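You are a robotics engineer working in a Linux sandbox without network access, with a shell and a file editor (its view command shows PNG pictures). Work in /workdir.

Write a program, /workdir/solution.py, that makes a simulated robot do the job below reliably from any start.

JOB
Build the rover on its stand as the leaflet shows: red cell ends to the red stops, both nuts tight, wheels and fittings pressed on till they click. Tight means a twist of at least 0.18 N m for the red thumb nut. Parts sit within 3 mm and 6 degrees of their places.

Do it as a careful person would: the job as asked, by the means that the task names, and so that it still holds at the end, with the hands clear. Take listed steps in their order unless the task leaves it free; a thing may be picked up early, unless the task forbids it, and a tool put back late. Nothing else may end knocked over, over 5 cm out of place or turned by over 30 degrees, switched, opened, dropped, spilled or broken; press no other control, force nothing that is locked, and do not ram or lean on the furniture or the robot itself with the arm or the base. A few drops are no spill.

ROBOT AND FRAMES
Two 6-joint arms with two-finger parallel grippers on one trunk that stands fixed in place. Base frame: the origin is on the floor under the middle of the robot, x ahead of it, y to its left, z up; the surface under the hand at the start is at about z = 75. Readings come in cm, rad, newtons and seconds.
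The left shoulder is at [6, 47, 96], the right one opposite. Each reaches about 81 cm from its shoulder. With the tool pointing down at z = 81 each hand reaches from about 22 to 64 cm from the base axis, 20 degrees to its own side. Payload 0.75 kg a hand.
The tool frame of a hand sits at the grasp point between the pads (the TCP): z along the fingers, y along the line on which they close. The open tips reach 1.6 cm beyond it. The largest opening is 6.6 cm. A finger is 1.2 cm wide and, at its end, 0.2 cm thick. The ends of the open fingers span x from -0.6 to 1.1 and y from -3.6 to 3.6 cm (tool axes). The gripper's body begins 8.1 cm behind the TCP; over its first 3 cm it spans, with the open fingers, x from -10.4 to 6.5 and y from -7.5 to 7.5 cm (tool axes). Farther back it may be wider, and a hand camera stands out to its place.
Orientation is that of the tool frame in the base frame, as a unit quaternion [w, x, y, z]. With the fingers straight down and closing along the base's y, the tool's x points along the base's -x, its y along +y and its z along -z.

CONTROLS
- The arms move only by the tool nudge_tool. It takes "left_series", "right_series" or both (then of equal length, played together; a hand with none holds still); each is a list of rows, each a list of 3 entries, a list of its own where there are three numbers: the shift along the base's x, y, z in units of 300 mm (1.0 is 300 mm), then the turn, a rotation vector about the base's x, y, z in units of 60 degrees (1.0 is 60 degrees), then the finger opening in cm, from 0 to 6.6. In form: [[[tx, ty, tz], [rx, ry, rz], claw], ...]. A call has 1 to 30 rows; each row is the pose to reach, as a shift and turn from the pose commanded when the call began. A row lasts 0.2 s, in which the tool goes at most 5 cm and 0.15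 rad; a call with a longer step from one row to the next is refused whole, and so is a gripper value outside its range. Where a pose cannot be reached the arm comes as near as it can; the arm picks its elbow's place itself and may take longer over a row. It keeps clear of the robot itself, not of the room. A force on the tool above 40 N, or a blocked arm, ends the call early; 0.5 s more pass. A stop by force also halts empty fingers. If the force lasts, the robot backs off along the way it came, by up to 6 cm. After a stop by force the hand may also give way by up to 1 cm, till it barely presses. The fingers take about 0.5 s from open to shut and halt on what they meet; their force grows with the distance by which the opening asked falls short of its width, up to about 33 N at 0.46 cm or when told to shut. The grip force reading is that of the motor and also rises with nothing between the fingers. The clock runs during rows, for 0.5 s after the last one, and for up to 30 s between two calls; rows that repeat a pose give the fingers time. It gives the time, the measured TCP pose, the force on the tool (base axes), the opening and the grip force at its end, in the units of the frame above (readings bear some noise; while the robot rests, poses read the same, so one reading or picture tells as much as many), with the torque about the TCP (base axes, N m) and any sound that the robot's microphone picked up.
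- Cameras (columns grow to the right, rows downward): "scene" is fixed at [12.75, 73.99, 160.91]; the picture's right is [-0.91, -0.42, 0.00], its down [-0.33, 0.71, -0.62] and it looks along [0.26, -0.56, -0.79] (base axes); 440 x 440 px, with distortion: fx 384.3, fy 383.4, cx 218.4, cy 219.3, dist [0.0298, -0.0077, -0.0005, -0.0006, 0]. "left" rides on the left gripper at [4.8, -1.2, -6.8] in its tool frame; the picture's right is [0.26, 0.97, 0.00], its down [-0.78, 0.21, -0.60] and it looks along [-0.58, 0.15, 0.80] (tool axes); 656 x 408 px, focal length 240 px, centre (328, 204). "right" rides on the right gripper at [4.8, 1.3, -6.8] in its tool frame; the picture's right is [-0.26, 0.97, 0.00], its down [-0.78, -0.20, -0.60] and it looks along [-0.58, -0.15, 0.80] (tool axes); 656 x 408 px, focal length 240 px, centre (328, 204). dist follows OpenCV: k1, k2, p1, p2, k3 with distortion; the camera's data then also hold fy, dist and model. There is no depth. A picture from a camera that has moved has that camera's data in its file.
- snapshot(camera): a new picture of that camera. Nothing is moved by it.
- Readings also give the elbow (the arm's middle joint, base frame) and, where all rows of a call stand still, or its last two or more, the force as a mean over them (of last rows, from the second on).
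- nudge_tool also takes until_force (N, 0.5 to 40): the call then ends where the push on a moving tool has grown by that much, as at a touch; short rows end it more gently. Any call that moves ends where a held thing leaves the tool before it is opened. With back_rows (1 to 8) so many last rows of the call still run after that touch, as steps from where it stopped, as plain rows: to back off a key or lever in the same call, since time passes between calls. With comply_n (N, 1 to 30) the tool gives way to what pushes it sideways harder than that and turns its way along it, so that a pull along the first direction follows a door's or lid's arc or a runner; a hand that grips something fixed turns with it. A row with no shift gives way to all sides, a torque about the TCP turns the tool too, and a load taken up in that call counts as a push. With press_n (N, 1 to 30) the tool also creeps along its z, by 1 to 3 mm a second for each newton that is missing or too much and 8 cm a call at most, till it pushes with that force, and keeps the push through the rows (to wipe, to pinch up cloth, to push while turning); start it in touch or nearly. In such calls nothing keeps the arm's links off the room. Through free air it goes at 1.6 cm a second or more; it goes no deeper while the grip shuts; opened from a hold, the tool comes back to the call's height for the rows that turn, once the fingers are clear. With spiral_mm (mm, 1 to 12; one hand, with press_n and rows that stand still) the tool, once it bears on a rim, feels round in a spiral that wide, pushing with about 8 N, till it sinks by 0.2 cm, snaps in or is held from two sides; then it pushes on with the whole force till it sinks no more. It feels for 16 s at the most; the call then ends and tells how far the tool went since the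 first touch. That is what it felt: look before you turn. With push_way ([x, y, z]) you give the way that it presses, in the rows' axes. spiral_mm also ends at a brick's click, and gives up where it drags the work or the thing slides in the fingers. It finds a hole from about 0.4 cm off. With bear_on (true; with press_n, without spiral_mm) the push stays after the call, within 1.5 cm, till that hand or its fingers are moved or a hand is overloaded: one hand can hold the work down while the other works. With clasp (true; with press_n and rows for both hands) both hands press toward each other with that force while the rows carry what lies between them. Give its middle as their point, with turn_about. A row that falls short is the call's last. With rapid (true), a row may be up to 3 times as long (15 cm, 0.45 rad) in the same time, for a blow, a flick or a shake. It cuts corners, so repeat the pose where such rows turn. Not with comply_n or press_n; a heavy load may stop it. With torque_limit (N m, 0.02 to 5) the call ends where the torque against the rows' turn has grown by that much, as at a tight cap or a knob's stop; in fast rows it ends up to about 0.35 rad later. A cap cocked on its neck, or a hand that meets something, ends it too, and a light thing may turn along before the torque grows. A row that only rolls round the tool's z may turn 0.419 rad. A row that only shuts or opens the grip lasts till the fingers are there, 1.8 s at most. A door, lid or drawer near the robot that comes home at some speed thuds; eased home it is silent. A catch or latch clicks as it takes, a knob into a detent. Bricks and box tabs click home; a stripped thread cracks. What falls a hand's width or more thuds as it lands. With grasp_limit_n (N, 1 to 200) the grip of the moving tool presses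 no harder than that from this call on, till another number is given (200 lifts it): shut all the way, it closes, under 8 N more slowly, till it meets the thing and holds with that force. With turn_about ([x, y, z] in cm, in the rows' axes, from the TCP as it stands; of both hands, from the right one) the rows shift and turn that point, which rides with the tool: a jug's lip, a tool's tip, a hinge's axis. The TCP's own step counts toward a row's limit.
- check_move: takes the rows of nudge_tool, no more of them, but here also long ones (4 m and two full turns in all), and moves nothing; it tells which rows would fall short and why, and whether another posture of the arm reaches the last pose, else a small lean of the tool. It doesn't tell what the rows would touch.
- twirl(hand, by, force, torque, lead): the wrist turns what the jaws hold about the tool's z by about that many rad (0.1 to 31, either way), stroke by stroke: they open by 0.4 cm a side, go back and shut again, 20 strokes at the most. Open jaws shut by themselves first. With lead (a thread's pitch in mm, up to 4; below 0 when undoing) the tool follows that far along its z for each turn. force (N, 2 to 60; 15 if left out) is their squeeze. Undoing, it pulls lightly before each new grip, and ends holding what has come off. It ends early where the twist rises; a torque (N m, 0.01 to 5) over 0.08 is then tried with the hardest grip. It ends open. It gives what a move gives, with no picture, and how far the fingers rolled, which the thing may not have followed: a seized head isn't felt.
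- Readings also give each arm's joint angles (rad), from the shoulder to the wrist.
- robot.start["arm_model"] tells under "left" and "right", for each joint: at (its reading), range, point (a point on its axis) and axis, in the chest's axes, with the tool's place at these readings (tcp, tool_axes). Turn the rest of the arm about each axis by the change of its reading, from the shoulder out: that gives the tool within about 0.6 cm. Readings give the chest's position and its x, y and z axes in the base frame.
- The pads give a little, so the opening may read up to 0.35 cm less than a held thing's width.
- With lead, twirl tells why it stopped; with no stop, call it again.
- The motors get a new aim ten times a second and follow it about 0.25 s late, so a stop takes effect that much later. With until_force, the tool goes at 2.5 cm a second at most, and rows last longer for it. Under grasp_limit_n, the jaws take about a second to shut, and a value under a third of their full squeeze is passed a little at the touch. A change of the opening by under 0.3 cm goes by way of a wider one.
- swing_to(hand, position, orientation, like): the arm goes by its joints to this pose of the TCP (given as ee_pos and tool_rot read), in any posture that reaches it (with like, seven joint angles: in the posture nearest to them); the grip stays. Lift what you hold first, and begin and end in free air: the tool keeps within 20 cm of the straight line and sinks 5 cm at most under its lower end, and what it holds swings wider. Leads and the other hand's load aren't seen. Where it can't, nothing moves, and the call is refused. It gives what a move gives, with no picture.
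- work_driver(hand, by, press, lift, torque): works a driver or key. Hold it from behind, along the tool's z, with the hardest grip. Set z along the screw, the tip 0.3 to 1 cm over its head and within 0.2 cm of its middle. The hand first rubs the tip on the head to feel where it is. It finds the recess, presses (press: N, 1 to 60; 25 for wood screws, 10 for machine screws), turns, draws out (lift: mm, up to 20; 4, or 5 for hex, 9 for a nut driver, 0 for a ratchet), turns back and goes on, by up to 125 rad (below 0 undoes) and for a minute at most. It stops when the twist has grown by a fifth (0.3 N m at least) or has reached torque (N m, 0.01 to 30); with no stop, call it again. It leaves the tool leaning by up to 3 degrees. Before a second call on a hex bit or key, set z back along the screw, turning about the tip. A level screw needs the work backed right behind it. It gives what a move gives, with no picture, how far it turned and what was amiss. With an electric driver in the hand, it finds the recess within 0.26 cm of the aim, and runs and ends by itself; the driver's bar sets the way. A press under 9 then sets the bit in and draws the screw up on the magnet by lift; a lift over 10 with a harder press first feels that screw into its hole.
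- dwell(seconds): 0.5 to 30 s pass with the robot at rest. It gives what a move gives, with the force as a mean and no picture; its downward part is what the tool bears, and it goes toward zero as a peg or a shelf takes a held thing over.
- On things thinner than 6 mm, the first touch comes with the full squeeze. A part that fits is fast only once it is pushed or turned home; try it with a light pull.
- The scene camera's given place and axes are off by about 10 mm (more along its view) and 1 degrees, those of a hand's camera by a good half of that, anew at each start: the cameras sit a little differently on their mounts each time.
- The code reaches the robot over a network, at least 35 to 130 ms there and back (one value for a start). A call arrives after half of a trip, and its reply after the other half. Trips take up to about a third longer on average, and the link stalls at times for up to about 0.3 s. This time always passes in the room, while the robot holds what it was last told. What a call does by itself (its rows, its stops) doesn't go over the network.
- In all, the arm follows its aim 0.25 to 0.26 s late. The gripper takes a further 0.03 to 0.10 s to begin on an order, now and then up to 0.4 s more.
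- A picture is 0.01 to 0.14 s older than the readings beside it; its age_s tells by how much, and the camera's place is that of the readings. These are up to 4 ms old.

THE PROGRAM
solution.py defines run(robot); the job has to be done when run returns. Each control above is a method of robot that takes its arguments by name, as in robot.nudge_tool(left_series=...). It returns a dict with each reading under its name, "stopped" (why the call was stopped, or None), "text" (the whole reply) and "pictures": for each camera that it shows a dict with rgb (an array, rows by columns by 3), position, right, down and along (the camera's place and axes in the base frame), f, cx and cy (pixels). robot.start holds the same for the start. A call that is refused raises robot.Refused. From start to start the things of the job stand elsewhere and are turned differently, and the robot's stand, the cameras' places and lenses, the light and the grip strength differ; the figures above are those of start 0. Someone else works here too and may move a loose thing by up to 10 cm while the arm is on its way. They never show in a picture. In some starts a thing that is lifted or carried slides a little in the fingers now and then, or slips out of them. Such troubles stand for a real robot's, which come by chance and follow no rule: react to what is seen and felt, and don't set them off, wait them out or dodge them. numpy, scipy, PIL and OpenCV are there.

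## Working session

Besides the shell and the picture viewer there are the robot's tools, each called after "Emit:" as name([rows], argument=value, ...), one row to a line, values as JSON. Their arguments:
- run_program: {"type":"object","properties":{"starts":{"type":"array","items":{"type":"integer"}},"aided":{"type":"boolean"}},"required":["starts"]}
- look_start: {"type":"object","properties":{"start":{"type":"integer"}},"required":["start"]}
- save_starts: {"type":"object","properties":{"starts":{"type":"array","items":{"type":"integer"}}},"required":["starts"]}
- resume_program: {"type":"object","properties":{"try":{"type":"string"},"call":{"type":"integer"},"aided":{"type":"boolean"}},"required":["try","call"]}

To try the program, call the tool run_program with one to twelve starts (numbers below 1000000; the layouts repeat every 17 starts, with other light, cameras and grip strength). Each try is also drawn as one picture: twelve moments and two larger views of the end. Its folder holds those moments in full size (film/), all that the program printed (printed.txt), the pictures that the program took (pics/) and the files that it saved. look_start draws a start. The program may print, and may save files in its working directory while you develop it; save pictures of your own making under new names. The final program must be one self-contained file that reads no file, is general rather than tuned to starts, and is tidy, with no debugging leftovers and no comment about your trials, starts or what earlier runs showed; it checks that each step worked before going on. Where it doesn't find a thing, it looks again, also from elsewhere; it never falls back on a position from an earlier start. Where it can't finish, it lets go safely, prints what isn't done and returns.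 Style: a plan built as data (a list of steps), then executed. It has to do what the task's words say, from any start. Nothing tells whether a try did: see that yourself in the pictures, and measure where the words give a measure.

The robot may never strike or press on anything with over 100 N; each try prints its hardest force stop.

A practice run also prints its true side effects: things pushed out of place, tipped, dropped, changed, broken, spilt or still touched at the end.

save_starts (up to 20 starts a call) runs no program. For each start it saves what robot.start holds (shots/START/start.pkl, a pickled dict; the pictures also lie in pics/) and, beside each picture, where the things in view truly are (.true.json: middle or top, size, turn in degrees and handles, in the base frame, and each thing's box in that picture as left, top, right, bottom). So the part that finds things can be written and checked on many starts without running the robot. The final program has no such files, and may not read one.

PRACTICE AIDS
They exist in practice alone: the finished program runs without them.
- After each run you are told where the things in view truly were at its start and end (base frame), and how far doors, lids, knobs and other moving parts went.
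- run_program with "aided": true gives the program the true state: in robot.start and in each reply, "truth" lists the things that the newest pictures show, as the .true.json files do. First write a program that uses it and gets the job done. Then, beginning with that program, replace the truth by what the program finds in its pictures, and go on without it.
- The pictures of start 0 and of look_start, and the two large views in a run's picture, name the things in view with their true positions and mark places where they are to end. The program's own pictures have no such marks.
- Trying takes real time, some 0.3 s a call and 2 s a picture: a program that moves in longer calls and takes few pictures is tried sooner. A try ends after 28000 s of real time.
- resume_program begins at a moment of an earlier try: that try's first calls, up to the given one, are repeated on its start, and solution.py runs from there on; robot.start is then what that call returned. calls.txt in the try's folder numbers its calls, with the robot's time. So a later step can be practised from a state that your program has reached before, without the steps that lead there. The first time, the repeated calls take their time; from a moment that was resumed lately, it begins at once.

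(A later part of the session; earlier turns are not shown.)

```bash
cd /workdir; cat src/a_geometry.py src/b_parts.py
```

```text
"""Builds the toy rover on its stand with two arms and their hand cameras.

Lengths are in cm and angles in rad; poses are 4 x 4 matrices.
"""
import functools
import itertools

import cv2
import numpy as np
from scipy.spatial import ConvexHull, cKDTree
from scipy.spatial.transform import Rotation

cv2.setNumThreads(1)
PI = np.pi
DEG = PI / 180
TABLE = 75.0
UP = np.array([0, 0, 1.0])
AREA = (20, 80), (-50, 92)


# ---------------------------------------------------------------- poses

def turn(vector):
    return cv2.Rodrigues(np.array(vector, float))[0]


def turn_vector(matrix):
    return Rotation.from_matrix(matrix).as_rotvec()


def pose(place=(0, 0, 0), axes=None):
    out = np.eye(4)
    out[:3, 3] = place
    if axes is not None:
        out[:3, :3] = axes
    return out


def shift(x=0.0, y=0.0, z=0.0):
    return pose((x, y, z))


def rot_x(angle):
    c, s = np.cos(angle), np.sin(angle)
    return np.array([[1, 0, 0, 0], [0, c, -s, 0], [0, s, c, 0], [0, 0, 0, 1.0]])


def rot_y(angle):
    c, s = np.cos(angle), np.sin(angle)
    return np.array([[c, 0, s, 0], [0, 1, 0, 0], [-s, 0, c, 0], [0, 0, 0, 1.0]])


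def rot_z(angle):
    c, s = np.cos(angle), np.sin(angle)
    return np.array([[c, -s, 0, 0], [s, c, 0, 0], [0, 0, 1, 0], [0, 0, 0, 1.0]])


def inv(a):
    return pose(-a[:3, :3].T @ a[:3, 3], a[:3, :3].T)


def carry(a, points):
    return np.asarray(points, float) @ a[:3, :3].T + a[:3, 3]


def unit(v):
    v = np.asarray(v, float)
    return v / (np.linalg.norm(v, axis=-1, keepdims=True) + 1e-12)


def norm(v):
    return float(np.linalg.norm(v))


def ramp(value, low, high):
    return np.clip((value - low) / (high - low), 0, 1)


def wrap(angle):
    return (angle + PI) % (2 * PI) - PI


def moved(a, step):
    """The pose shifted by step[:3] and turned about its own origin by step[3:], in outer axes."""
    return pose(a[:3, 3] + step[:3], turn(step[3:]) @ a[:3, :3])


def step_between(a, b):
    return np.r_[b[:3, 3] - a[:3, 3], turn_vector(b[:3, :3] @ a[:3, :3].T)]


def between(a, b, stride, twist):
    """Poses on the straight way from a to b, with b but without a."""
    step = step_between(a, b)
    count = int(max(norm(step[:3]) / stride, norm(step[3:]) / twist)) + 1
    return np.array([moved(a, step * (k + 1) / count) for k in range(count)])


def turn_onto(a, b):
    """The smallest rotation that takes direction a to direction b."""
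    cross = np.cross(a, b)
    if norm(cross) < 1e-9 and np.dot(a, b) < 0:
        return turn(PI * unit(np.cross(a, np.roll(a, 1) + 0.1)))
    return turn(unit(cross) * np.arctan2(norm(cross), np.dot(a, b)))


def nearest_spin(a, b):
    """Pose a, turned about its own z axis to be as like b as it can."""
    own = a[:3, :3].T @ b[:3, :3]
    return a @ rot_z(np.arctan2(own[1, 0] - own[0, 1], own[0, 0] + own[1, 1]))


def heading(a):
    return float(np.arctan2(a[1, 0], a[0, 0]))


# ---------------------------------------------------------------- solids

# Hue in degrees, its tolerance, and the least saturation of the coloured materials.
HUES = {"orange": (18, 11, 0.5), "red": (1, 11, 0.35), "blue": (214, 18, 0.35), "teal": (172, 14, 0.35),
        "green": (158, 36, 0.28), "yellow": (44, 11, 0.4), "wood": (33, 10, 0.3)}
GREY = np.array([139.0, 138.0, 130.0])
MATERIALS = list(HUES) + ["black", "slate", "white", "metal", "steel", "faint", "open"]
CODE = {name: i for i, name in enumerate(MATERIALS)}
OPEN = CODE["open"]
# How surely a material differs from whatever lies behind it.
DISTINCT = np.array([0.8] * len(HUES) + [0.7, 0.3] + [0.0] * 5)


class Solid:
    """A convex body of one material; holes are convex bodies cut out of it."""

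    def __init__(self, corners, material, holes=()):
        self.corners = np.array(corners, float)
        self.material = material
        self.holes = list(holes)
        hull = ConvexHull(self.corners)
        same = np.abs(hull.equations[:, None] - hull.equations[None]).max(2) < 1e-6
        first, face = np.unique(same.argmax(1), return_inverse=True)
        self.planes = hull.equations[first]
        edges = [(*np.delete(hull.simplices[i], k), face[i], face[j])
                 for i, row in enumerate(hull.neighbors) for k, j in enumerate(row)
                 if j > i and face[i] != face[j]]
        self.edges = np.array(edges)
        self.sharp = (self.planes[self.edges[:, 2], :3] * self.planes[self.edges[:, 3], :3]).sum(1) < 0.8
        self.centre = (self.corners.min(0) + self.corners.max(0)) / 2
        self.radius = np.linalg.norm(self.corners - self.centre, axis=1).max()

    def at(self, where):
        out = object.__new__(Solid)
        out.__dict__.update(self.__dict__)
        out.corners, out.centre = carry(where, self.corners), carry(where, self.centre)
        normals = self.planes[:, :3] @ where[:3, :3].T
        out.planes = np.c_[normals, self.planes[:, 3] - normals @ where[:3, 3]]
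        out.holes = [hole.at(where) for hole in self.holes]
        return out

    def span(self, eye, rays):
        """Where rays enter and leave, and through which planes."""
        slope = rays @ self.planes[:, :3].T
        reach = -(self.planes[:, :3] @ eye + self.planes[:, 3]) / np.where(slope == 0, 1e-12, slope)
        enter, leave = np.where(slope < 0, reach, -np.inf), np.where(slope >= 0, reach, np.inf)
        return enter.max(1), leave.min(1), enter.argmax(1), leave.argmin(1)

    def distance(self, points):
        """A lower bound of the distance to points; negative inside."""
        return (points @ self.planes[:, :3].T + self.planes[:, 3]).max(-1)

    def outlines(self, eye, cut=False):
        """End points of the sharp edges and of the contours seen from the eye."""
        facing = self.planes[:, :3] @ eye + self.planes[:, 3] > 0
        a, b = facing[self.edges[:, 2]], facing[self.edges[:, 3]]
        keep = self.sharp if cut else (self.sharp & (a | b)) | (a != b)
        return self.corners[self.edges[keep, :2]]


def box(xs, ys, zs, material, holes=()):
    return Solid(list(itertools.product(xs, ys, zs)), material, holes)


def lathe(profile, material, x=0.0, y=0.0, holes=()):
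    """A round body about a line along z, from (height, radius) pairs."""
    count = 24 if max(r for _, r in profile) > 0.58 else 12
    angles = (np.arange(count) + 0.5) * 2 * PI / count
    grow = 1 + (PI / count) ** 2 / 3
    return Solid([(x + grow * r * np.cos(a), y + grow * r * np.sin(a), z) for z, r in profile for a in angles],
                 material, holes)


def rod(zs, radius, material, x=0.0, y=0.0, holes=()):
    return lathe([(z, radius) for z in zs], material, x, y, holes)


def slab(xs, ys, zs, corner, material, holes=()):
    """A plate with rounded corners."""
    middles = [(xs[1] - corner, ys[1] - corner), (xs[0] + corner, ys[1] - corner),
               (xs[0] + corner, ys[0] + corner), (xs[1] - corner, ys[0] + corner)]
    return Solid([(x + corner * np.cos(a), y + corner * np.sin(a), z)
                  for k, (x, y) in enumerate(middles) for a in (k + np.arange(5) / 4) * PI / 2 for z in zs],
                 material, holes)


def placed(solids, where):
    return [solid.at(where) for solid in solids]


def thinned(points, spacing):
    """Indices of one point in each cube of a grid."""
    return np.sort(np.unique(np.floor(points / spacing + 0.37), axis=0, return_index=True)[1])


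def skin(solids, spacing):
    """Points all over the outside of some solids, edges first, with their normals and materials."""
    random, found = np.random.default_rng(0), []
    for i, solid in enumerate(solids):
        hull = ConvexHull(solid.corners)
        faces = solid.corners[hull.simplices]
        areas = np.linalg.norm(np.cross(faces[:, 1] - faces[:, 0], faces[:, 2] - faces[:, 0]), axis=1) / 2
        face = random.choice(len(faces), int(5 * areas.sum() / spacing ** 2) + 20, p=areas / areas.sum())
        shares = random.dirichlet(np.ones(3), len(face))
        on_edge = np.arange(len(face)) % 3 == 0
        shares[on_edge] = random.dirichlet(np.full(3, 0.08), on_edge.sum())
        points = np.einsum("nk,nkj->nj", shares, faces[face])
        keep = np.ones(len(points), bool)
        for other in solid.holes + solids[:i] + solids[i + 1:]:
            keep &= other.distance(points) > 0.005
        found.append(np.c_[points, hull.equations[face, :3], np.full(len(face), CODE[solid.material]), on_edge][keep])
    found = np.concatenate(found)
    found = found[np.argsort(-found[:, 7], kind="stable")]
    return found[:, :3], found[:, 3:6], found[:, 6].astype(int)


def cast(solids, eye, rays):
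    """For each unit ray the distance to the first solid, that solid's index (or -1) and its normal."""
    depth, index, normal = np.full(len(rays), np.inf), np.full(len(rays), -1), np.zeros((len(rays), 3))
    if not solids:
        return depth, index, normal
    offsets = np.array([s.centre for s in solids]) - eye
    clear = (offsets ** 2).sum(1) - np.array([s.radius for s in solids]) ** 2
    near = (offsets @ rays.T > np.sqrt(np.maximum(clear, 0))[:, None]) | (clear < 0)[:, None]
    for i, solid in enumerate(solids):
        which = np.flatnonzero(near[i])
        if not len(which):
            continue
        enter, leave, plane, _ = solid.span(eye, rays[which])
        facing = solid.planes[plane, :3]
        for hole in solid.holes:
            start, end, _, wall = hole.span(eye, rays[which])
            through = (start <= enter + 1e-6) & (enter < end)
            enter = np.where(through, end, enter)
            facing = np.where(through[:, None], -hole.planes[wall, :3], facing)
        hit = (enter < leave - 1e-5) & (enter > 0) & (enter < depth[which])
        which = which[hit]
        depth[which], index[which], normal[which] = enter[hit], i, facing[hit]
    return depth, index, normal


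# ---------------------------------------------------------------- the things on the table

SIGNS = (1, -1)
LYING = rot_y(PI / 2)


def guide(xs, ys, zs, material, lead_x=0.0, lead_y=0.0):
    """A wall whose first x and y faces are bevelled at the top."""
    top = (xs[0] + np.sign(xs[1] - xs[0]) * lead_x, xs[1]), (ys[0] + np.sign(ys[1] - ys[0]) * lead_y, ys[1])
    return Solid([*itertools.product(xs, ys, (zs[0], zs[1] - 0.18)), *itertools.product(*top, zs[1:])], material)


def stand_shape():
    pins = [lathe([(0, 0.375), (0.6, 0.375), (0.9, 0.22)], "metal", 0, 2.2 * s) for s in SIGNS]
    return [slab((-7.5, 7.5), (-5, 5), (-2.7, -1.76), 0.15, "slate"),
            slab((-5.53, 5.53), (-4.21, 4.21), (-1.76, 0), 0.1, "wood"), *pins]


def chassis_shape():
    holes = [rod((0, 0.4), 0.43, "open", 0, 2.2 * s) for s in SIGNS]
    solids = [slab((-9.49, 11.4), (-5.8, 5.8), (0, 0.4), 1.0, "orange", holes)]
    for a in SIGNS:
        solids += [box((9.23 * a, 9.5 * a), (-4, 4), (0.4, 2.89), "orange"), rod((0.4, 2.95), 0.7, "orange", 0, 4.7 * a),
                   lathe([(2.95, 0.29), (3.81, 0.29), (4.0, 0.2)], "metal", 0, 4.7 * a),
                   lathe([(0.4, 0.3), (1.38, 0.3), (1.5, 0.21)], "orange", 10.5, 2.8 * a),
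                   box((6.2 * a - 1.35, 6.2 * a + 1.35), (-0.2, 0.2), (0.4, 1.59), "orange")]
        for b in SIGNS:
            solids.append(guide((2 * a - 1.23, 2 * a + 1.23), (3.35 * b, 3.69 * b), (0.4, 2.1),
                                "red" if a == b else "black", lead_y=0.12))
            for c in SIGNS:
                xs = (6.2 * a + 1.35 * c, 6.2 * a + 1.65 * c)
                solids += [guide(xs, (0.2 * b, b), (0.4, 2.1), "orange", 0.12),
                           guide(xs, (4.6 * b, 5.55 * b), (0.4, 2.1), "orange", 0.12),
                           guide((6.2 * a + 0.41 * c, xs[1]), (5.55 * b, 5.8 * b), (0.4, 2.11), "orange", 0.12, 0.12),
                           guide((2 * a + 0.98 * c, 2 * a + 1.23 * c), (2.41 * b, 3.35 * b), (0.4, 1.46), "black", 0.1)]
    return solids


def motor_shape():
    return [rod((0, 0.44), 1.2, "black"), rod((0.44, 3.04), 1.21, "metal"), rod((3.04, 5.13), 1.245, "steel"),
            rod((5.13, 5.39), 0.355, "steel"), rod((5.39, 6.72), 0.28, "metal")]


def cell_shape():
    return [rod((0, 5.45), 0.9, "teal"), rod((5.45, 6.39), 0.9, "red"), rod((6.39, 6.5), 0.42, "metal")]


def bumper_shape():
    holes = [rod((0, 1.37), 0.31, "open", 0, 2.8 * s) for s in SIGNS]
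    lamps = [rod((0.79, 1.0), 0.42, "yellow").at(shift(0, 0.8 * s, 2.19) @ LYING) for s in SIGNS]
    strip = lathe([(-4.88, 0.2), (-4.52, 0.45), (4.52, 0.45), (4.88, 0.2)], "black").at(shift(1, 0, 0.69) @ rot_x(PI / 2))
    return [slab((-0.78, 0.9), (-4.79, 4.79), (0, 1.37), 0.4, "white", holes),
            slab((-0.72, 0.79), (-1.59, 1.59), (1.37, 2.64), 0.15, "white"), strip, *lamps]


def deck_shape():
    holes = [rod((0, 0.3), 0.35, "open", 0, 4.7 * s) for s in SIGNS]
    headers = [box((-7.6, -3.22), (1.75 * s, 2.28 * s), (0.3, 1.14), "black") for s in SIGNS]
    return [slab((-9.5, 9.5), (-5.6, 5.6), (0.05, 0.3), 1.0, "blue", holes), *headers,
            rod((0.3, 2.81), 1.29, "blue", 2.4, 0, [rod((1.75, 2.81), 0.83, "blue", 2.4, 0)]),
            box((7.65, 8.8), (-1.08, 1.08), (0.3, 1.19), "slate"),
            rod((0.3, 1.5), 0.66, "yellow", -8.22, 4.5, [rod((0.3, 1.5), 0.4, "open", -8.22, 4.5)])]


def nut_shape():
    knob = [(0.6, 1.2), (0.7, 1.28), (1.5, 1.28), (1.6, 1.19)]
    return [lathe(knob, "red", holes=[rod((0.6, 1.6), 0.32, "red")]), rod((0, 0.6), 0.8, "red")]


def sensor_shape():
    eyes = [rod((-0.46, 0.74), 0.8, "metal").at(shift(0, 1.32 * s, 2.15) @ LYING) for s in SIGNS]
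    return [box((-0.62, -0.46), (-2.25, 2.25), (1.1, 3.2), "blue"), box((-0.6, 0.55), (-0.9, 0.9), (0.72, 1.1), "black"),
            box((-0.03, 0.03), (-0.71, 0.71), (0, 0.72), "yellow"), *eyes]


def board_shape():
    solids = [box((-3, 3), (-2.4, 2.4), (1.11, 1.27), "green"), box((-3, -1.6), (-0.62, 0.62), (1.27, 2.2), "metal"),
              box((-0.1, 1.28), (-0.69, 0.69), (1.27, 1.38), "black"), rod((1.27, 1.89), 0.3, "slate", 2.19, 0.82),
              box((2.03, 2.28), (-1.13, -0.43), (1.27, 1.56), "metal")]
    for s in SIGNS:
        solids += [box((-2.03, 2.03), (1.76 * s, 2.22 * s), (1.27, 1.84), "black"),
                   box((-2.03, 2.03), (1.87 * s, 2.13 * s), (0.7, 1.11), "black"),
                   box((-1.95, 1.95), (1.97 * s, 2.03 * s), (0, 0.7), "faint")]
    return solids


def antenna_shape():
    return [rod((0, 0.84), 0.29, "faint"), lathe([(0.84, 0.6), (3.45, 0.6), (3.85, 0.414)], "black"),
            lathe([(3.85, 0.414), (8.54, 0.317), (8.68, 0.13)], "black")]


def lidar_shape():
    return [rod((0, 0.95), 0.8, "white"), rod((0.95, 2.23), 2.38, "white"), rod((2.23, 3.0), 2.2, "slate"),
            lathe([(3.0, 2.38), (3.48, 2.38), (3.8, 2.14)], "white")]


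def wheel_shape():
    return [rod((0, 1.2), 0.77, "yellow"), rod((1.2, 3.41), 2.22, "yellow"),
            lathe([(1.22, 2.65), (1.48, 2.94), (3.1, 2.94), (3.39, 2.65)], "black")]


class Kind:
    """A sort of thing. Its key material draws the eye; downs are the sides it can lie on, the usual one first."""

    def __init__(self, name, count, solids, key, clarity, downs, is_round=False, raised=0.2, flatness=(0.5, 5)):
        self.name, self.count, self.solids, self.key, self.round = name, count, solids, CODE[key], is_round
        self.raised, self.flatness, self.clarity = raised, flatness, clarity
        corners = np.concatenate([solid.corners for solid in solids])
        self.low, self.high = corners.min(0), corners.max(0)
        self.middle, self.size = (self.low + self.high) / 2, norm(self.high - self.low) / 2
        self.hull = Solid(corners[ConvexHull(corners).vertices], "open")
        self.points, self.normals, self.materials = skin(solids, max(0.3, self.size / 28))
        self.sample = thinned(self.points + 50 * self.materials[:, None], self.size / 14)
        self.fine, self.coarse = (self.points[thinned(self.points, spacing)] for spacing in (0.4, 1.3))
        biggest = max(solids, key=lambda solid: solid.radius)
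        self.pivot = {"chassis": np.zeros(3), "motor": np.array([0, 0, 2.6]), "cell": self.middle}.get(name, biggest.centre)
        self.rests = []
        for down in downs:
            lying = pose(axes=turn_onto(unit(down), [0, 0, -1]))
            self.rests.append(shift(z=-carry(lying, corners)[:, 2].min()) @ lying)

    def twins(self, where):
        """The pose turned end for end, if that looks much the same."""
        if self.round and abs(where[2, 2]) > 0.9 or self.name == "stand":
            return []
        pivot = carry(where, self.pivot)
        return [pose(pivot) @ rot_z(PI) @ pose(-pivot) @ where]


UNDER, OVER, FRONT, BACK, FLANK = (0, 0, -1), (0, 0, 1), (1, 0, 0), (-1, 0, 0), (0, 1, 0)
STAND = Kind("stand", 1, stand_shape(), "wood", 0.69, [UNDER], raised=0, flatness=(0.05, 0.2))
CHASSIS = Kind("chassis", 1, chassis_shape(), "orange", 0.54, [UNDER], raised=0.4, flatness=(0.3, 1))
DECK = Kind("deck", 1, deck_shape(), "blue", 0.54, [UNDER], raised=0.9)
WHEEL = Kind("wheel", 4, wheel_shape(), "black", 0.67, [FRONT, OVER, (0.5, 0, -1)], True, 0.4, (0.3, 3))
CELL = Kind("cell", 2, cell_shape(), "teal", 0.5, [FRONT, UNDER], True, 0.4, (0.3, 3))
MOTOR = Kind("motor", 4, motor_shape(), "metal", 0.66, [FRONT, UNDER], True, 0.4, (0.3, 3))
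BOARD = Kind("board", 1, board_shape(), "green", 0.54, [UNDER, OVER])
NUT = Kind("nut", 2, nut_shape(), "red", 0.77, [UNDER, OVER, (1.5, 0, -1), FRONT], True)
BUMPER = Kind("bumper", 1, bumper_shape(), "black", 0.52, [UNDER, BACK, FRONT, OVER], raised=0.4)
LIDAR = Kind("lidar", 1, lidar_shape(), "white", 0.64, [UNDER, (0.6, 0, -1), OVER, FRONT], True)
SENSOR = Kind("sensor", 1, sensor_shape(), "blue", 0.46, [FRONT, BACK, UNDER, OVER, FLANK])
ANTENNA = Kind("antenna", 1, antenna_shape(), "black", 0.76, [UNDER, FRONT], True, 0.4)
KIT = STAND, CHASSIS, DECK, WHEEL, CELL, MOTOR, BOARD, NUT, BUMPER, LIDAR, SENSOR, ANTENNA
```

```bash
cd /workdir; cat src/c_vision.py src/d_robot.py
```

```text
# ---------------------------------------------------------------- seeing

class Lens:
    """A pinhole camera at some pose."""

    def __init__(self, camera, f=240.0, middle=(328, 328), shape=(656, 656)):
        self.camera, self.f, self.middle = camera, f, np.array(middle) - 0.5
        self.height, self.width = shape
        self.blockers = []

    def project(self, points):
        camera = self.camera.astype(points.dtype)
        local = (points - camera[:3, 3]) @ camera[:3, :3]
        return local[..., :2] * (self.f / np.maximum(local[..., 2:], 0.3)) + self.middle.astype(points.dtype)

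    def rays(self, pixels):
        flat = (np.asarray(pixels, float) - self.middle) / self.f
        return unit(np.concatenate([flat, np.ones_like(flat[..., :1])], -1)) @ self.camera[:3, :3].T

    def inside(self, pixels, margin=2):
        u, v = pixels[..., 0], pixels[..., 1]
        return (u >= margin) & (v >= margin) & (u < self.width - margin) & (v < self.height - margin)


class View(Lens):
    """One picture of a hand camera, with how well each pixel suits each material, and the things seen in it."""

    def __init__(self, picture, camera, gain=(1, 1, 1)):
        super().__init__(camera, float(picture["f"]), (picture["cx"], picture["cy"]), picture["rgb"].shape[:2])
        self.rgb = picture["rgb"] * np.float32(gain)
        self.soft = cv2.GaussianBlur(self.rgb, (0, 0), 0.7)
        hue, saturation, value = cv2.split(cv2.cvtColor(self.soft, cv2.COLOR_RGB2HSV))
        saturation = saturation * value / (value + 12)
        suits = [ramp(saturation, 0.6 * least, 1.1 * least)
                 * ramp(np.abs((hue - middle + 180) % 360 - 180), 1.5 * spread, 0.7 * spread)
                 for middle, spread, least in HUES.values()]
        grey = ramp(saturation, 0.45, 0.25)
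        suits += [ramp(value, 105, 50), ramp(value, 150, 100), grey * ramp(value, 26, 62),
                  *[(0.3 + 0.7 * ramp(saturation, 0.65, 0.45)) * (0.3 + 0.7 * ramp(value, 25, 55))] * 2, np.ones_like(value), np.ones_like(value)]
        self.suits, self.mask, self.seen = np.array(suits, np.float32), np.zeros(value.shape, bool), []

    def spot(self, pixels):
        at = (pixels + 0.5).astype(np.int32)
        return at[..., 1].clip(0, self.height - 1), at[..., 0].clip(0, self.width - 1)

    def suit(self, materials, pixels):
        return self.suits[(materials, *self.spot(pixels))]

    def block(self, solids):
        """Notes the hand's own parts, which hide some of the picture."""
        self.blockers = solids
        coarse = np.stack(np.meshgrid(np.arange(2, self.width, 4), np.arange(2, self.height, 4)), -1)
        mask = cast(solids, self.camera[:3, 3], self.rays(coarse.reshape(-1, 2)))[1] >= 0
        mask = cv2.dilate(mask.reshape(coarse.shape[:2]).astype(np.uint8), np.ones((3, 3), np.uint8))
        self.mask = cv2.resize(mask, (self.width, self.height), interpolation=cv2.INTER_NEAREST) > 0

    def cover(self, solids):
        """A mask of the pixels that some solids take up."""
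        mask = np.zeros(self.mask.shape, np.uint8)
        for solid in solids:
            if ((solid.corners - self.camera[:3, 3]) @ self.camera[:3, 2]).min() > 1:
                cv2.fillConvexPoly(mask, cv2.convexHull(np.int32(self.project(solid.corners).round())), 1)
        return mask > 0

    def open(self, pixels):
        return self.inside(pixels) & ~self.mask[self.spot(pixels)]

    def colours(self, pixels):
        pixels = pixels.astype(np.float32)
        return cv2.remap(self.rgb, pixels[..., 0], pixels[..., 1], cv2.INTER_LINEAR, borderMode=cv2.BORDER_REPLICATE)

    def edges(self):
        """For a narrow and a wide tolerance and eight directions, how clear an edge runs near each pixel."""
        dx, dy = (cv2.Sobel(self.soft, -1, *order) / 8 for order in ((1, 0), (0, 1)))
        xx, yy, xy = (dx * dx).sum(2), (dy * dy).sum(2), (dx * dy).sum(2)
        along = np.arctan2(2 * xy, xx - yy) / 2 + PI / 2
        contrast = (xx + yy) / (3.5 + 0.05 * cv2.erode(self.soft.max(2), np.ones((3, 3)))) ** 2
        strength = contrast / (1 + contrast) * ramp((xx + yy) / cv2.dilate(xx + yy + 1, np.ones((3, 3))), 0.4, 0.8)
        narrow, wide, disc = [], [], cv2.getStructuringElement(cv2.MORPH_ELLIPSE, (5, 5))
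        for k in range(8):
            fitting = (strength * ramp(np.abs(wrap(2 * along - k * PI / 4)), 1.15, 0.55)).astype(np.float32)
            narrow.append(cv2.blur(cv2.dilate(fitting, disc), (3, 3)))
            wide.append(cv2.blur(cv2.dilate(narrow[-1], disc), (5, 5)))
        maps = np.array([narrow, wide])
        return maps - 0.6 * maps.min(1, keepdims=True)


class Outline:
    """Points on those edges of some solids that a view should show, and what lies on their two sides."""

    def __init__(self, view, solids, others=(), spacing=4.0, most=500):
        eye = view.camera[:3, 3]
        lines = [s.outlines(eye) for s in solids] + [h.outlines(eye, True) for s in solids for h in s.holes]
        owners = list(range(len(solids))) + [i for i, s in enumerate(solids) for _ in s.holes]
        owner = np.repeat(owners, [len(a) for a in lines])
        lines = np.concatenate(lines)
        ends = view.project(lines)
        lengths = np.minimum(np.linalg.norm(ends[:, 1] - ends[:, 0], axis=1), 500)
        total = np.cumsum(lengths)
        marks = np.arange(1, total[-1], max(np.clip(total[-1] / 120, 1.5, spacing), total[-1] / (3 * most)))
        line = np.searchsorted(total, marks)
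        share = ((total[line] - marks) / lengths[line])[:, None]
        points = lines[line, 0] * share + lines[line, 1] * (1 - share)
        pixels = view.project(points)
        keep = view.inside(pixels, 3) & ((points - eye) @ view.camera[:3, 2] > 1)
        points, pixels, line = points[keep], pixels[keep], line[keep]
        tangent = unit(lines[line, 1] - lines[line, 0])
        along = unit(view.project(points + 0.01 * tangent) - pixels)
        normal = along[:, ::-1] * [1, -1]
        scene = list(solids) + list(others) + view.blockers
        rays = view.rays(np.concatenate([pixels - 1.2 * normal, pixels + 1.2 * normal, pixels]))
        depth, index, facing = (a.reshape(3, len(points), *a.shape[1:]) for a in cast(scene, eye, rays))
        distance = np.linalg.norm(points - eye, axis=1)
        slack = 0.1 + 0.025 * distance
        material = np.array([CODE[s.material] for s in scene] + [OPEN])[index[:2]]
        for hole in (hole for solid in solids for hole in solid.holes):
            material[hole.distance(eye + rays[:2 * len(points)] * np.minimum(depth[:2], 999).reshape(-1, 1)).reshape(2, -1) < 0.001] = CODE[hole.material]
        front = depth[:2] < distance + slack
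        shown = (depth[2] > distance - 0.05) & (depth[:2] > distance - slack).all(0)
        shown &= (front & (index[:2] >= 0) & (index[:2] < len(solids))).any(0)
        unlike = material[0] != material[1]
        crease = ((facing[0] * facing[1]).sum(1) < 0.8) | (front[0] != front[1])
        dark = np.isin(material, (CODE["black"], CODE["slate"])).all(0)
        keep = shown & (unlike | crease) & ~dark & (material != CODE["faint"]).all(0)
        if len(scene) > len(solids):
            fringe = view.rays(np.concatenate([pixels - 3.5 * normal, pixels + 3.5 * normal]))
            keep &= (cast(scene[len(solids):], eye, fringe)[0].reshape(2, -1) > distance - 2 * slack).all(0)
        self.view, self.count = view, int(keep.sum())
        self.points, self.pixels, self.normal = points[keep], pixels[keep], normal[keep]
        self.tangent, self.share, self.line, self.owner = tangent[keep], share, line[keep], owner[line[keep]]
        self.material = material[:, keep]
        self.weight = np.where(unlike[keep], 1.0, 0.4)
        self.blur = np.hypot(1, 0.04 * view.f / distance[keep, None])

    def slopes(self, origin):
        """How many pixels each point moves across its edge for a small step of the body about origin."""
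        axes, eye = self.view.camera[:3, :3], self.view.camera[:3, 3]
        local = (self.points - eye) @ axes
        across = (self.normal * local[:, :2]).sum(1) / local[:, 2]
        gradient = (np.c_[self.normal, -across] * (self.view.f / local[:, 2:])) @ axes.T
        return np.c_[gradient, np.cross(self.points - origin, gradient)]

    def evidence(self, reach):
        """Strength (0 to 1) and exact offset of the picture's edges at each whole pixel across the outline."""
        offsets = np.arange(-reach - 2, reach + 3)
        spots = self.pixels[:, None] + offsets[:, None] * self.normal[:, None]
        along = (self.normal[:, ::-1] * [1, -1])[:, None]
        rows = [self.view.colours(spots + k * along) for k in (-1.2, 0, 1.2)]
        colours = sum(rows) / 3
        change = np.linalg.norm(colours[:, 2:] - colours[:, :-2], axis=2) / 2
        sideways = np.linalg.norm(rows[2] - rows[0], axis=2)[:, 2:-2] / 2.4
        before, here, after = change[:, :-2], change[:, 1:-1], change[:, 2:]
        peak = (here >= before) & (here > after)
        exact = offsets[2:-2] + peak * 0.5 * (before - after) / np.minimum(before - 2 * here + after, -1e-3)
        sides = colours[:, :-4].max(2), colours[:, 4:].max(2)
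        light = np.minimum(*sides)
        contrast = (here / (3.5 + 0.05 * light)) ** 2
        strength = peak * contrast / (1 + contrast) * ramp(sideways / (here + 1e-3), 0.9, 0.4)
        first, second = (self.view.suit(material[:, None], spots) for material in self.material)
        polarity = first[:, :-4] - first[:, 4:] + second[:, 4:] - second[:, :-4]
        polarity += np.diff(np.int32(self.material == CODE["black"]), axis=0).T * (sides[0] - sides[1]) / (light + 30)
        needed = (DISTINCT[self.material].max(0) * (self.material[0] != self.material[1]))[:, None]
        strength *= (0.2 + 0.8 * first[:, :-4]) * (0.2 + 0.8 * second[:, 4:]) * (1 - needed * ramp(polarity, 0.35, 0))
        return strength * self.view.inside(spots[:, 2:-2], 1), exact


class Fit:
    """A pose found in pictures: score is the share of the outline that was seen where it should be."""

    def __init__(self, where, score=0.0, count=0, information=None):
        self.pose, self.score, self.count = where, score, count
        self.information = np.zeros((6, 6)) if information is None else information


def spread(place, angle):
    """A covariance of a step from its standard deviations in cm and degrees."""
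    return np.diag(np.r_[np.ones(3) * place, np.ones(3) * angle * DEG] ** 2)


def match(strength, exact, predicted, width):
    """Soft choice of an edge for each outline point: its weight and its offset."""
    chance = strength * np.exp(-0.5 * ((exact - predicted[:, None]) / width) ** 2)
    total = chance.sum(1)
    return total / (total + 0.12), (chance * exact).sum(1) / (total + 1e-9), chance.max(1)


def agreement(matched, weight, normal):
    """The share of an outline that is matched, with extra weight on the direction in which it is least so."""
    angles = np.arange(6) * PI / 6
    facing = weight[:, None] * (normal @ np.array([np.cos(angles), np.sin(angles)])) ** 6
    mean = matched @ weight / weight.sum()
    return 0.65 * mean + 0.35 * ((matched @ facing + mean) / (facing.sum(0) + 2)).min()


def fit(views, solids, guess, covariance, others=(), rounds=3, tries=1500, riders=()):
    """Fits a body's edges to the pictures, from a guess of known covariance; others and riders may hide them."""
    random = np.random.default_rng(0)
    prior, where, result = np.linalg.inv(covariance), guess, Fit(guess)
    root = np.linalg.cholesky(covariance)
    for number in range(rounds):
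        body = placed(solids, where)
        outlines = [o for o in (Outline(view, body, [*others, *placed(riders, where)]) for view in views) if o.count > 3]
        if sum(o.count for o in outlines) < 12:
            return Fit(guess)
        slopes = np.concatenate([o.slopes(where[:3, 3]) for o in outlines])
        weight, normal, blur = (np.concatenate(a) for a in zip(*((o.weight, o.normal, o.blur) for o in outlines)))
        doubt = np.sqrt(((slopes @ root) ** 2).sum(1).mean())
        reach = int(np.clip(2.5 * doubt * 0.45 ** number, 4, 26))
        strength, exact = (np.concatenate(a) for a in zip(*(o.evidence(reach) for o in outlines)))
        so_far = step_between(guess, where)
        trust = min(1.0, 60 / weight.sum())
        starts, widths = [np.zeros(6)], (2.0, 1.4, 1.0, 0.8, 0.7, 0.7)
        if reach > 4 and tries:
            draws = random.normal(size=(tries, 6)) * random.choice([0.5, 1, 1.3], (tries, 1)) @ root.T * 0.45 ** number
            width = max(1.5, reach / 8)
            table = cv2.GaussianBlur(np.pad(strength, ((0, 0), (8, 8))), (17, 1), width) * width * 2.5
            table = np.minimum(table, 1) * weight[:, None]
            some = random.permutation(len(weight))[:150]
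            column = np.rint(draws @ slopes[some].T).astype(int).clip(-reach - 8, reach + 8) + reach + 8
            starts += list(draws[np.argsort(-table[some, column].sum(1))[:6 if number == 0 else 2]])
            widths = (1.5 * width, 1.5 * width, width) + widths
        best = None
        for step in starts:
            for width in widths:
                sure, offset, _ = match(strength, exact, slopes @ step, np.maximum(width, 0.7 * blur))
                weighted = slopes * (sure * weight * trust / (0.5 * width) ** 2)[:, None]
                information = weighted.T @ slopes
                step = np.linalg.solve(information + prior, weighted.T @ offset - prior @ so_far)
            score = agreement(match(strength, exact, slopes @ step, blur)[2], weight, normal)
            merit = score - 0.004 * (step + so_far) @ prior @ (step + so_far)
            if best is None or merit > best[0]:
                best = merit, score, step, information
        where = moved(where, best[2])
        result = Fit(where, best[1], len(weight), best[3])
        if number and np.abs(slopes @ best[2]).max() < 0.7:
            break
    return result


def exposure(view, kind, where, others=()):
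    """Pixels and materials of some points that are in sight on a thing, and what share of it that is."""
    some = kind.sample
    points, materials = carry(where, kind.points[some]), kind.materials[some]
    eye = view.camera[:3, 3]
    facing = ((kind.normals[some] @ where[:3, :3].T) * unit(eye - points)).sum(1) > 0.2
    points, materials = points[facing], materials[facing]
    pixels, rays, distance = view.project(points), unit(points - eye), np.linalg.norm(points - eye, axis=1)
    outer = (cast(placed(kind.solids, where), eye, rays)[0] > distance - 0.05) & (materials != CODE["faint"])
    seen = outer & view.inside(pixels) & (rays @ view.camera[:3, 2] > 0.3)
    seen &= cast(list(others) + view.blockers, eye, rays)[0] > distance - 0.05
    return pixels[seen], materials[seen], seen.sum() / max(outer.sum(), 1)


def filling(view, kind, where, others=()):
    """How well the picture's colours suit a thing at some pose, and what share of it is in sight."""
    pixels, materials, share = exposure(view, kind, where, others)
    suits = view.suit(materials, pixels)
    shares = [(suits[materials == m].mean(), np.sqrt((materials == m).sum())) for m in np.unique(materials)]
    fill = np.exp(sum(np.log(0.1 + 0.9 * a) * b for a, b in shares) / sum(b for _, b in shares)) if shares else 0.5
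    return fill, share


@functools.cache
def template(kind, rest, bearing, slant):
    """Forty edge points, their directions, and forty coloured points of a resting thing seen from some side."""
    body, lying = placed(kind.solids, kind.rests[rest]), kind.rests[rest]
    camera = pose(carry(lying, kind.middle)) @ rot_z(bearing * PI / 12) @ rot_y((slant + 0.5) * PI / 12) @ shift(z=30) @ DOWN
    random, eye = np.random.default_rng(0), camera[:3, 3]
    outline = Outline(Lens(camera), body, spacing=1.5)
    weight = outline.weight * np.where((outline.material == OPEN).any(0), 2, 1)
    edge = random.permutation(np.searchsorted(np.cumsum(weight), (np.arange(40) + 0.5) / 40 * weight.sum()))
    some = random.permutation(len(kind.points))[:900]
    points, materials = carry(lying, kind.points[some]), kind.materials[some]
    facing = -(unit(points - eye) * (kind.normals[some] @ lying[:3, :3].T)).sum(1)
    seen = (cast(body, eye, unit(points - eye))[0] > np.linalg.norm(points - eye, axis=1) - 0.03) & (facing > 0.25)
    weight = seen * facing / np.sqrt(np.bincount(materials, seen)[materials] + 1)
    spot = random.choice(len(points), 40, p=weight / weight.sum())
    return np.float32([outline.points[edge], outline.tangent[edge], points[spot]]), materials[spot]


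def scan(view, kind, rest, rise, wanted, taken, most):
    """Poses at which a picture suggests a thing lying in a given way and height; wanted places only, and not on taken pixels."""
    lying, eye = kind.rests[rest], view.camera[:3, 3]
    middle, pitch = carry(lying, kind.middle), np.clip(kind.size / 9, 0.35, 0.9)
    cells = np.stack(np.meshgrid(np.arange(*AREA[0], pitch), np.arange(*AREA[1], pitch),
                                 TABLE + kind.raised + rise + middle[2]), -1).reshape(-1, 3)
    cells = cells[view.inside(view.project(cells)) & (np.linalg.norm(cells - eye, axis=1) < 50)
                  & ((cells - eye) @ view.camera[:3, 2] > 3)]
    on_top = template(kind, rest, 0, 0)[1]
    nearby = cv2.dilate(view.suits[kind.key if kind.key in on_top else on_top[0]] * ~view.mask, np.ones((15, 15)))
    busy = cv2.blur(view.edges[0].max(0) * ~view.mask, (41, 41))
    spots = view.spot(view.project(cells))
    cells = cells[(nearby[spots] > 0.5) & (busy[spots] > (0.08 if kind.size < 5 else 0)) & ~taken[spots] & wanted(cells)]
    if not len(cells):
        return []
    yaws = np.zeros(1) if kind.round and abs(lying[2, 2]) > 0.99 else np.arange(0, 2 * PI, PI / (18 if kind.size > 4.5 else 12))
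    cell, yaw = (a.ravel() for a in np.meshgrid(np.arange(len(cells)), yaws))
    back = eye - cells
    slant = np.minimum(np.arccos(unit(back)[:, 2]) // (PI / 12), 5).astype(int)[cell]
    bearing = np.rint((np.arctan2(back[:, 1], back[:, 0])[cell] - yaw) / (PI / 12)).astype(int) % 24
    sides, side = np.unique(slant * 24 + bearing, return_inverse=True)
    shapes, materials = (np.array(a) for a in zip(*(template(kind, rest, k % 24, k // 24) for k in sides.tolist())))
    shapes = shapes - np.float32([middle, 0 * middle, middle])[:, None]

    def rate(some, count):
        own = shapes[side[some], :, :count]
        c, s = np.float32([np.cos(yaw[some]), np.sin(yaw[some])])[..., None, None]
        own = np.stack([c * own[..., 0] - s * own[..., 1], s * own[..., 0] + c * own[..., 1], own[..., 2]], -1)
        centres = np.float32(cells[cell[some], None])
        pixels, colour = view.project(centres + own[:, 0]), view.project(centres + own[:, 2])
        run = view.project(centres + own[:, 0] + 0.1 * own[:, 1]) - pixels
        way = np.rint(np.arctan2(run[..., 1], run[..., 0]) / (PI / 8)).astype(int) % 8
        edges = np.where(view.open(pixels), view.edges[(int(kind.size > 5), way, *view.spot(pixels))], 0.4)
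        suits = np.where(taken[view.spot(colour)], 0.3, view.suit(materials[side[some], :count], colour))
        return edges.mean(1) * np.where(view.open(colour), suits, 0.6).mean(1)

    for count, kept in ((10, 6000), (40, 1500)):
        score = np.concatenate([rate(slice(k, k + 20000), count) for k in range(0, len(cell), 20000)])
        best = np.argsort(-score)[:kept]
        cell, yaw, side, score = cell[best], yaw[best], side[best], score[best]
    found = []
    while len(found) < most and score.max() > 0.25:
        i = score.argmax()
        found.append(pose(cells[cell[i]]) @ rot_z(yaw[i]) @ pose(-middle) @ lying)
        score[(np.linalg.norm(cells[cell] - cells[cell[i]], axis=1) < 0.5 * kind.size)
              & (np.abs(wrap(2 * (yaw - yaw[i]))) < 1.2)] = 0
    return found


# ---------------------------------------------------------------- the robot's build

LOWEST = np.array([-3.054, -1.815, 0.035, -3.054, -1.833, -3.054])
HIGHEST = np.array([3.054, 1.222, 3.107, 3.054, 2.199, 3.054])
SPARE = np.array([0.1, 0.025, 0.1, 0.1, 0.1, 0.1])
UPPER_ARM, FOREARM, WRIST = np.array([5.955, 0, 30.0]), 30.0, 19.97
CRANK = np.arctan2(UPPER_ARM[0], UPPER_ARM[2])
WIDEST, TIP = 6.6, np.array([0.28, 0, 1.6])
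DOWN = np.diag([-1.0, 1, -1, 1])


class Linkage:
    """The joints of one arm."""

    def __init__(self, side):
        self.sign = -1 if side == "left" else 1
        self.shoulder = np.array([6, -47.0 * self.sign, 96])

    def frames(self, q):
        """The frames of the six joints and of the tool."""
        s = self.sign
        out = [pose(self.shoulder) @ rot_z(s * q[0])]
        for link in (rot_y(q[1]), pose(UPPER_ARM) @ rot_y(q[2]), shift(z=FOREARM) @ rot_z(s * q[3]),
                     rot_y(q[4]), rot_z(s * q[5]), shift(z=WRIST)):
            out.append(out[-1] @ link)
        return np.array(out)

    def tool(self, q):
        return self.frames(q)[6]

    def jacobian(self, q):
        frames = self.frames(q)
        axes = frames[np.arange(6), :3, [2, 1, 1, 2, 1, 2]] * np.array([self.sign, 1, 1, self.sign, 1, self.sign])[:, None]
        return np.r_[np.cross(axes, frames[6, :3, 3] - frames[:6, :3, 3]).T, axes.T]

    def joints(self, tools):
        """Joint angles for one or many tool poses; the elbow is straight for those out of reach."""
        wrist = tools[..., :3, 3] - WRIST * tools[..., :3, 2] - self.shoulder
        swing, out, up = np.arctan2(wrist[..., 1], wrist[..., 0]), np.hypot(wrist[..., 0], wrist[..., 1]), wrist[..., 2]
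        upper = norm(UPPER_ARM)
        elbow = np.arccos(np.clip((out ** 2 + up ** 2 - upper ** 2 - FOREARM ** 2) / (2 * upper * FOREARM), -1, 1))
        lift = np.arctan2(out, up) - np.arctan2(FOREARM * np.sin(elbow), upper + FOREARM * np.cos(elbow))
        c, s, cp, sp = np.cos(swing), np.sin(swing), np.cos(lift + elbow), np.sin(lift + elbow)
        forearm = np.stack([np.stack(row, -1) for row in ((c * cp, s * cp, -sp), (-s, c, 0 * c), (c * sp, s * sp, cp))], -2)
        hand = forearm @ tools[..., :3, :3]
        return np.stack([self.sign * swing, lift - CRANK, elbow + CRANK,
                         self.sign * np.arctan2(hand[..., 1, 2], hand[..., 0, 2]),
                         np.arccos(np.clip(hand[..., 2, 2], -1, 1)),
                         self.sign * np.arctan2(hand[..., 2, 1], -hand[..., 2, 0])], -1)


def strain(q):
    """How awkward postures are; infinite near a joint's stop, a straight elbow or wrist, or the robot's chest."""
    room = (np.minimum(q - LOWEST, HIGHEST - q) - SPARE).min(-1)
    elbow, wrist = q[..., 2] - CRANK, q[..., 4]
    ahead = np.cos(q[..., 0]) * (norm(UPPER_ARM) * np.sin(q[..., 1] + CRANK) + FOREARM * np.sin(q[..., 1] + q[..., 2]))
    cost = 2 * ramp(elbow, 0.9, 0.3) ** 2 + 2.5 * ramp(wrist, 0.7, 0.13) ** 4 + ramp(room, 0.3, 0) ** 2 + ramp(ahead, 19, 15.5)
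    return np.where((room > 0) & (elbow > 0.3) & (wrist > 0.13) & (ahead > 15.5), cost, np.inf)


def finger(side, gap, zs):
    """The piece of a finger between two heights along the tool."""
    corners = []
    for z in zs:
        back = TIP[2] - z
        corners += [(x, side * (gap / 2 + y), z) for x in (-0.22 - 0.359 * back, 0.79 + 0.193 * back)
                    for y in (0.098 * back, 0.1 + 0.456 * back)]
    return Solid(corners, "black")


def fingers(gap, zs=(TIP[2], -4.6)):
    return [finger(s, gap, zs) for s in SIGNS]


def knuckles(gap):
    return [box((-3.2, 2.5), (s * (gap / 2 + 0.4), s * (gap / 2 + 3.1)), (-8.1, -4.4), "black") for s in SIGNS]


# Crossbar, counterpart of the camera, camera and wrist.
HAND_BODY = [box((-3.2, 3.0), (-7.5, 7.5), (-12, -8.1), "black"), box((-10.4, -3), (-2.4, 2.4), (-13.3, -8.1), "black"),
             box((3, 6.5), (-2.7, 2.7), (-10, -5.4), "black"), box((-4, 4), (-4, 4), (-23, -12), "black")]
```

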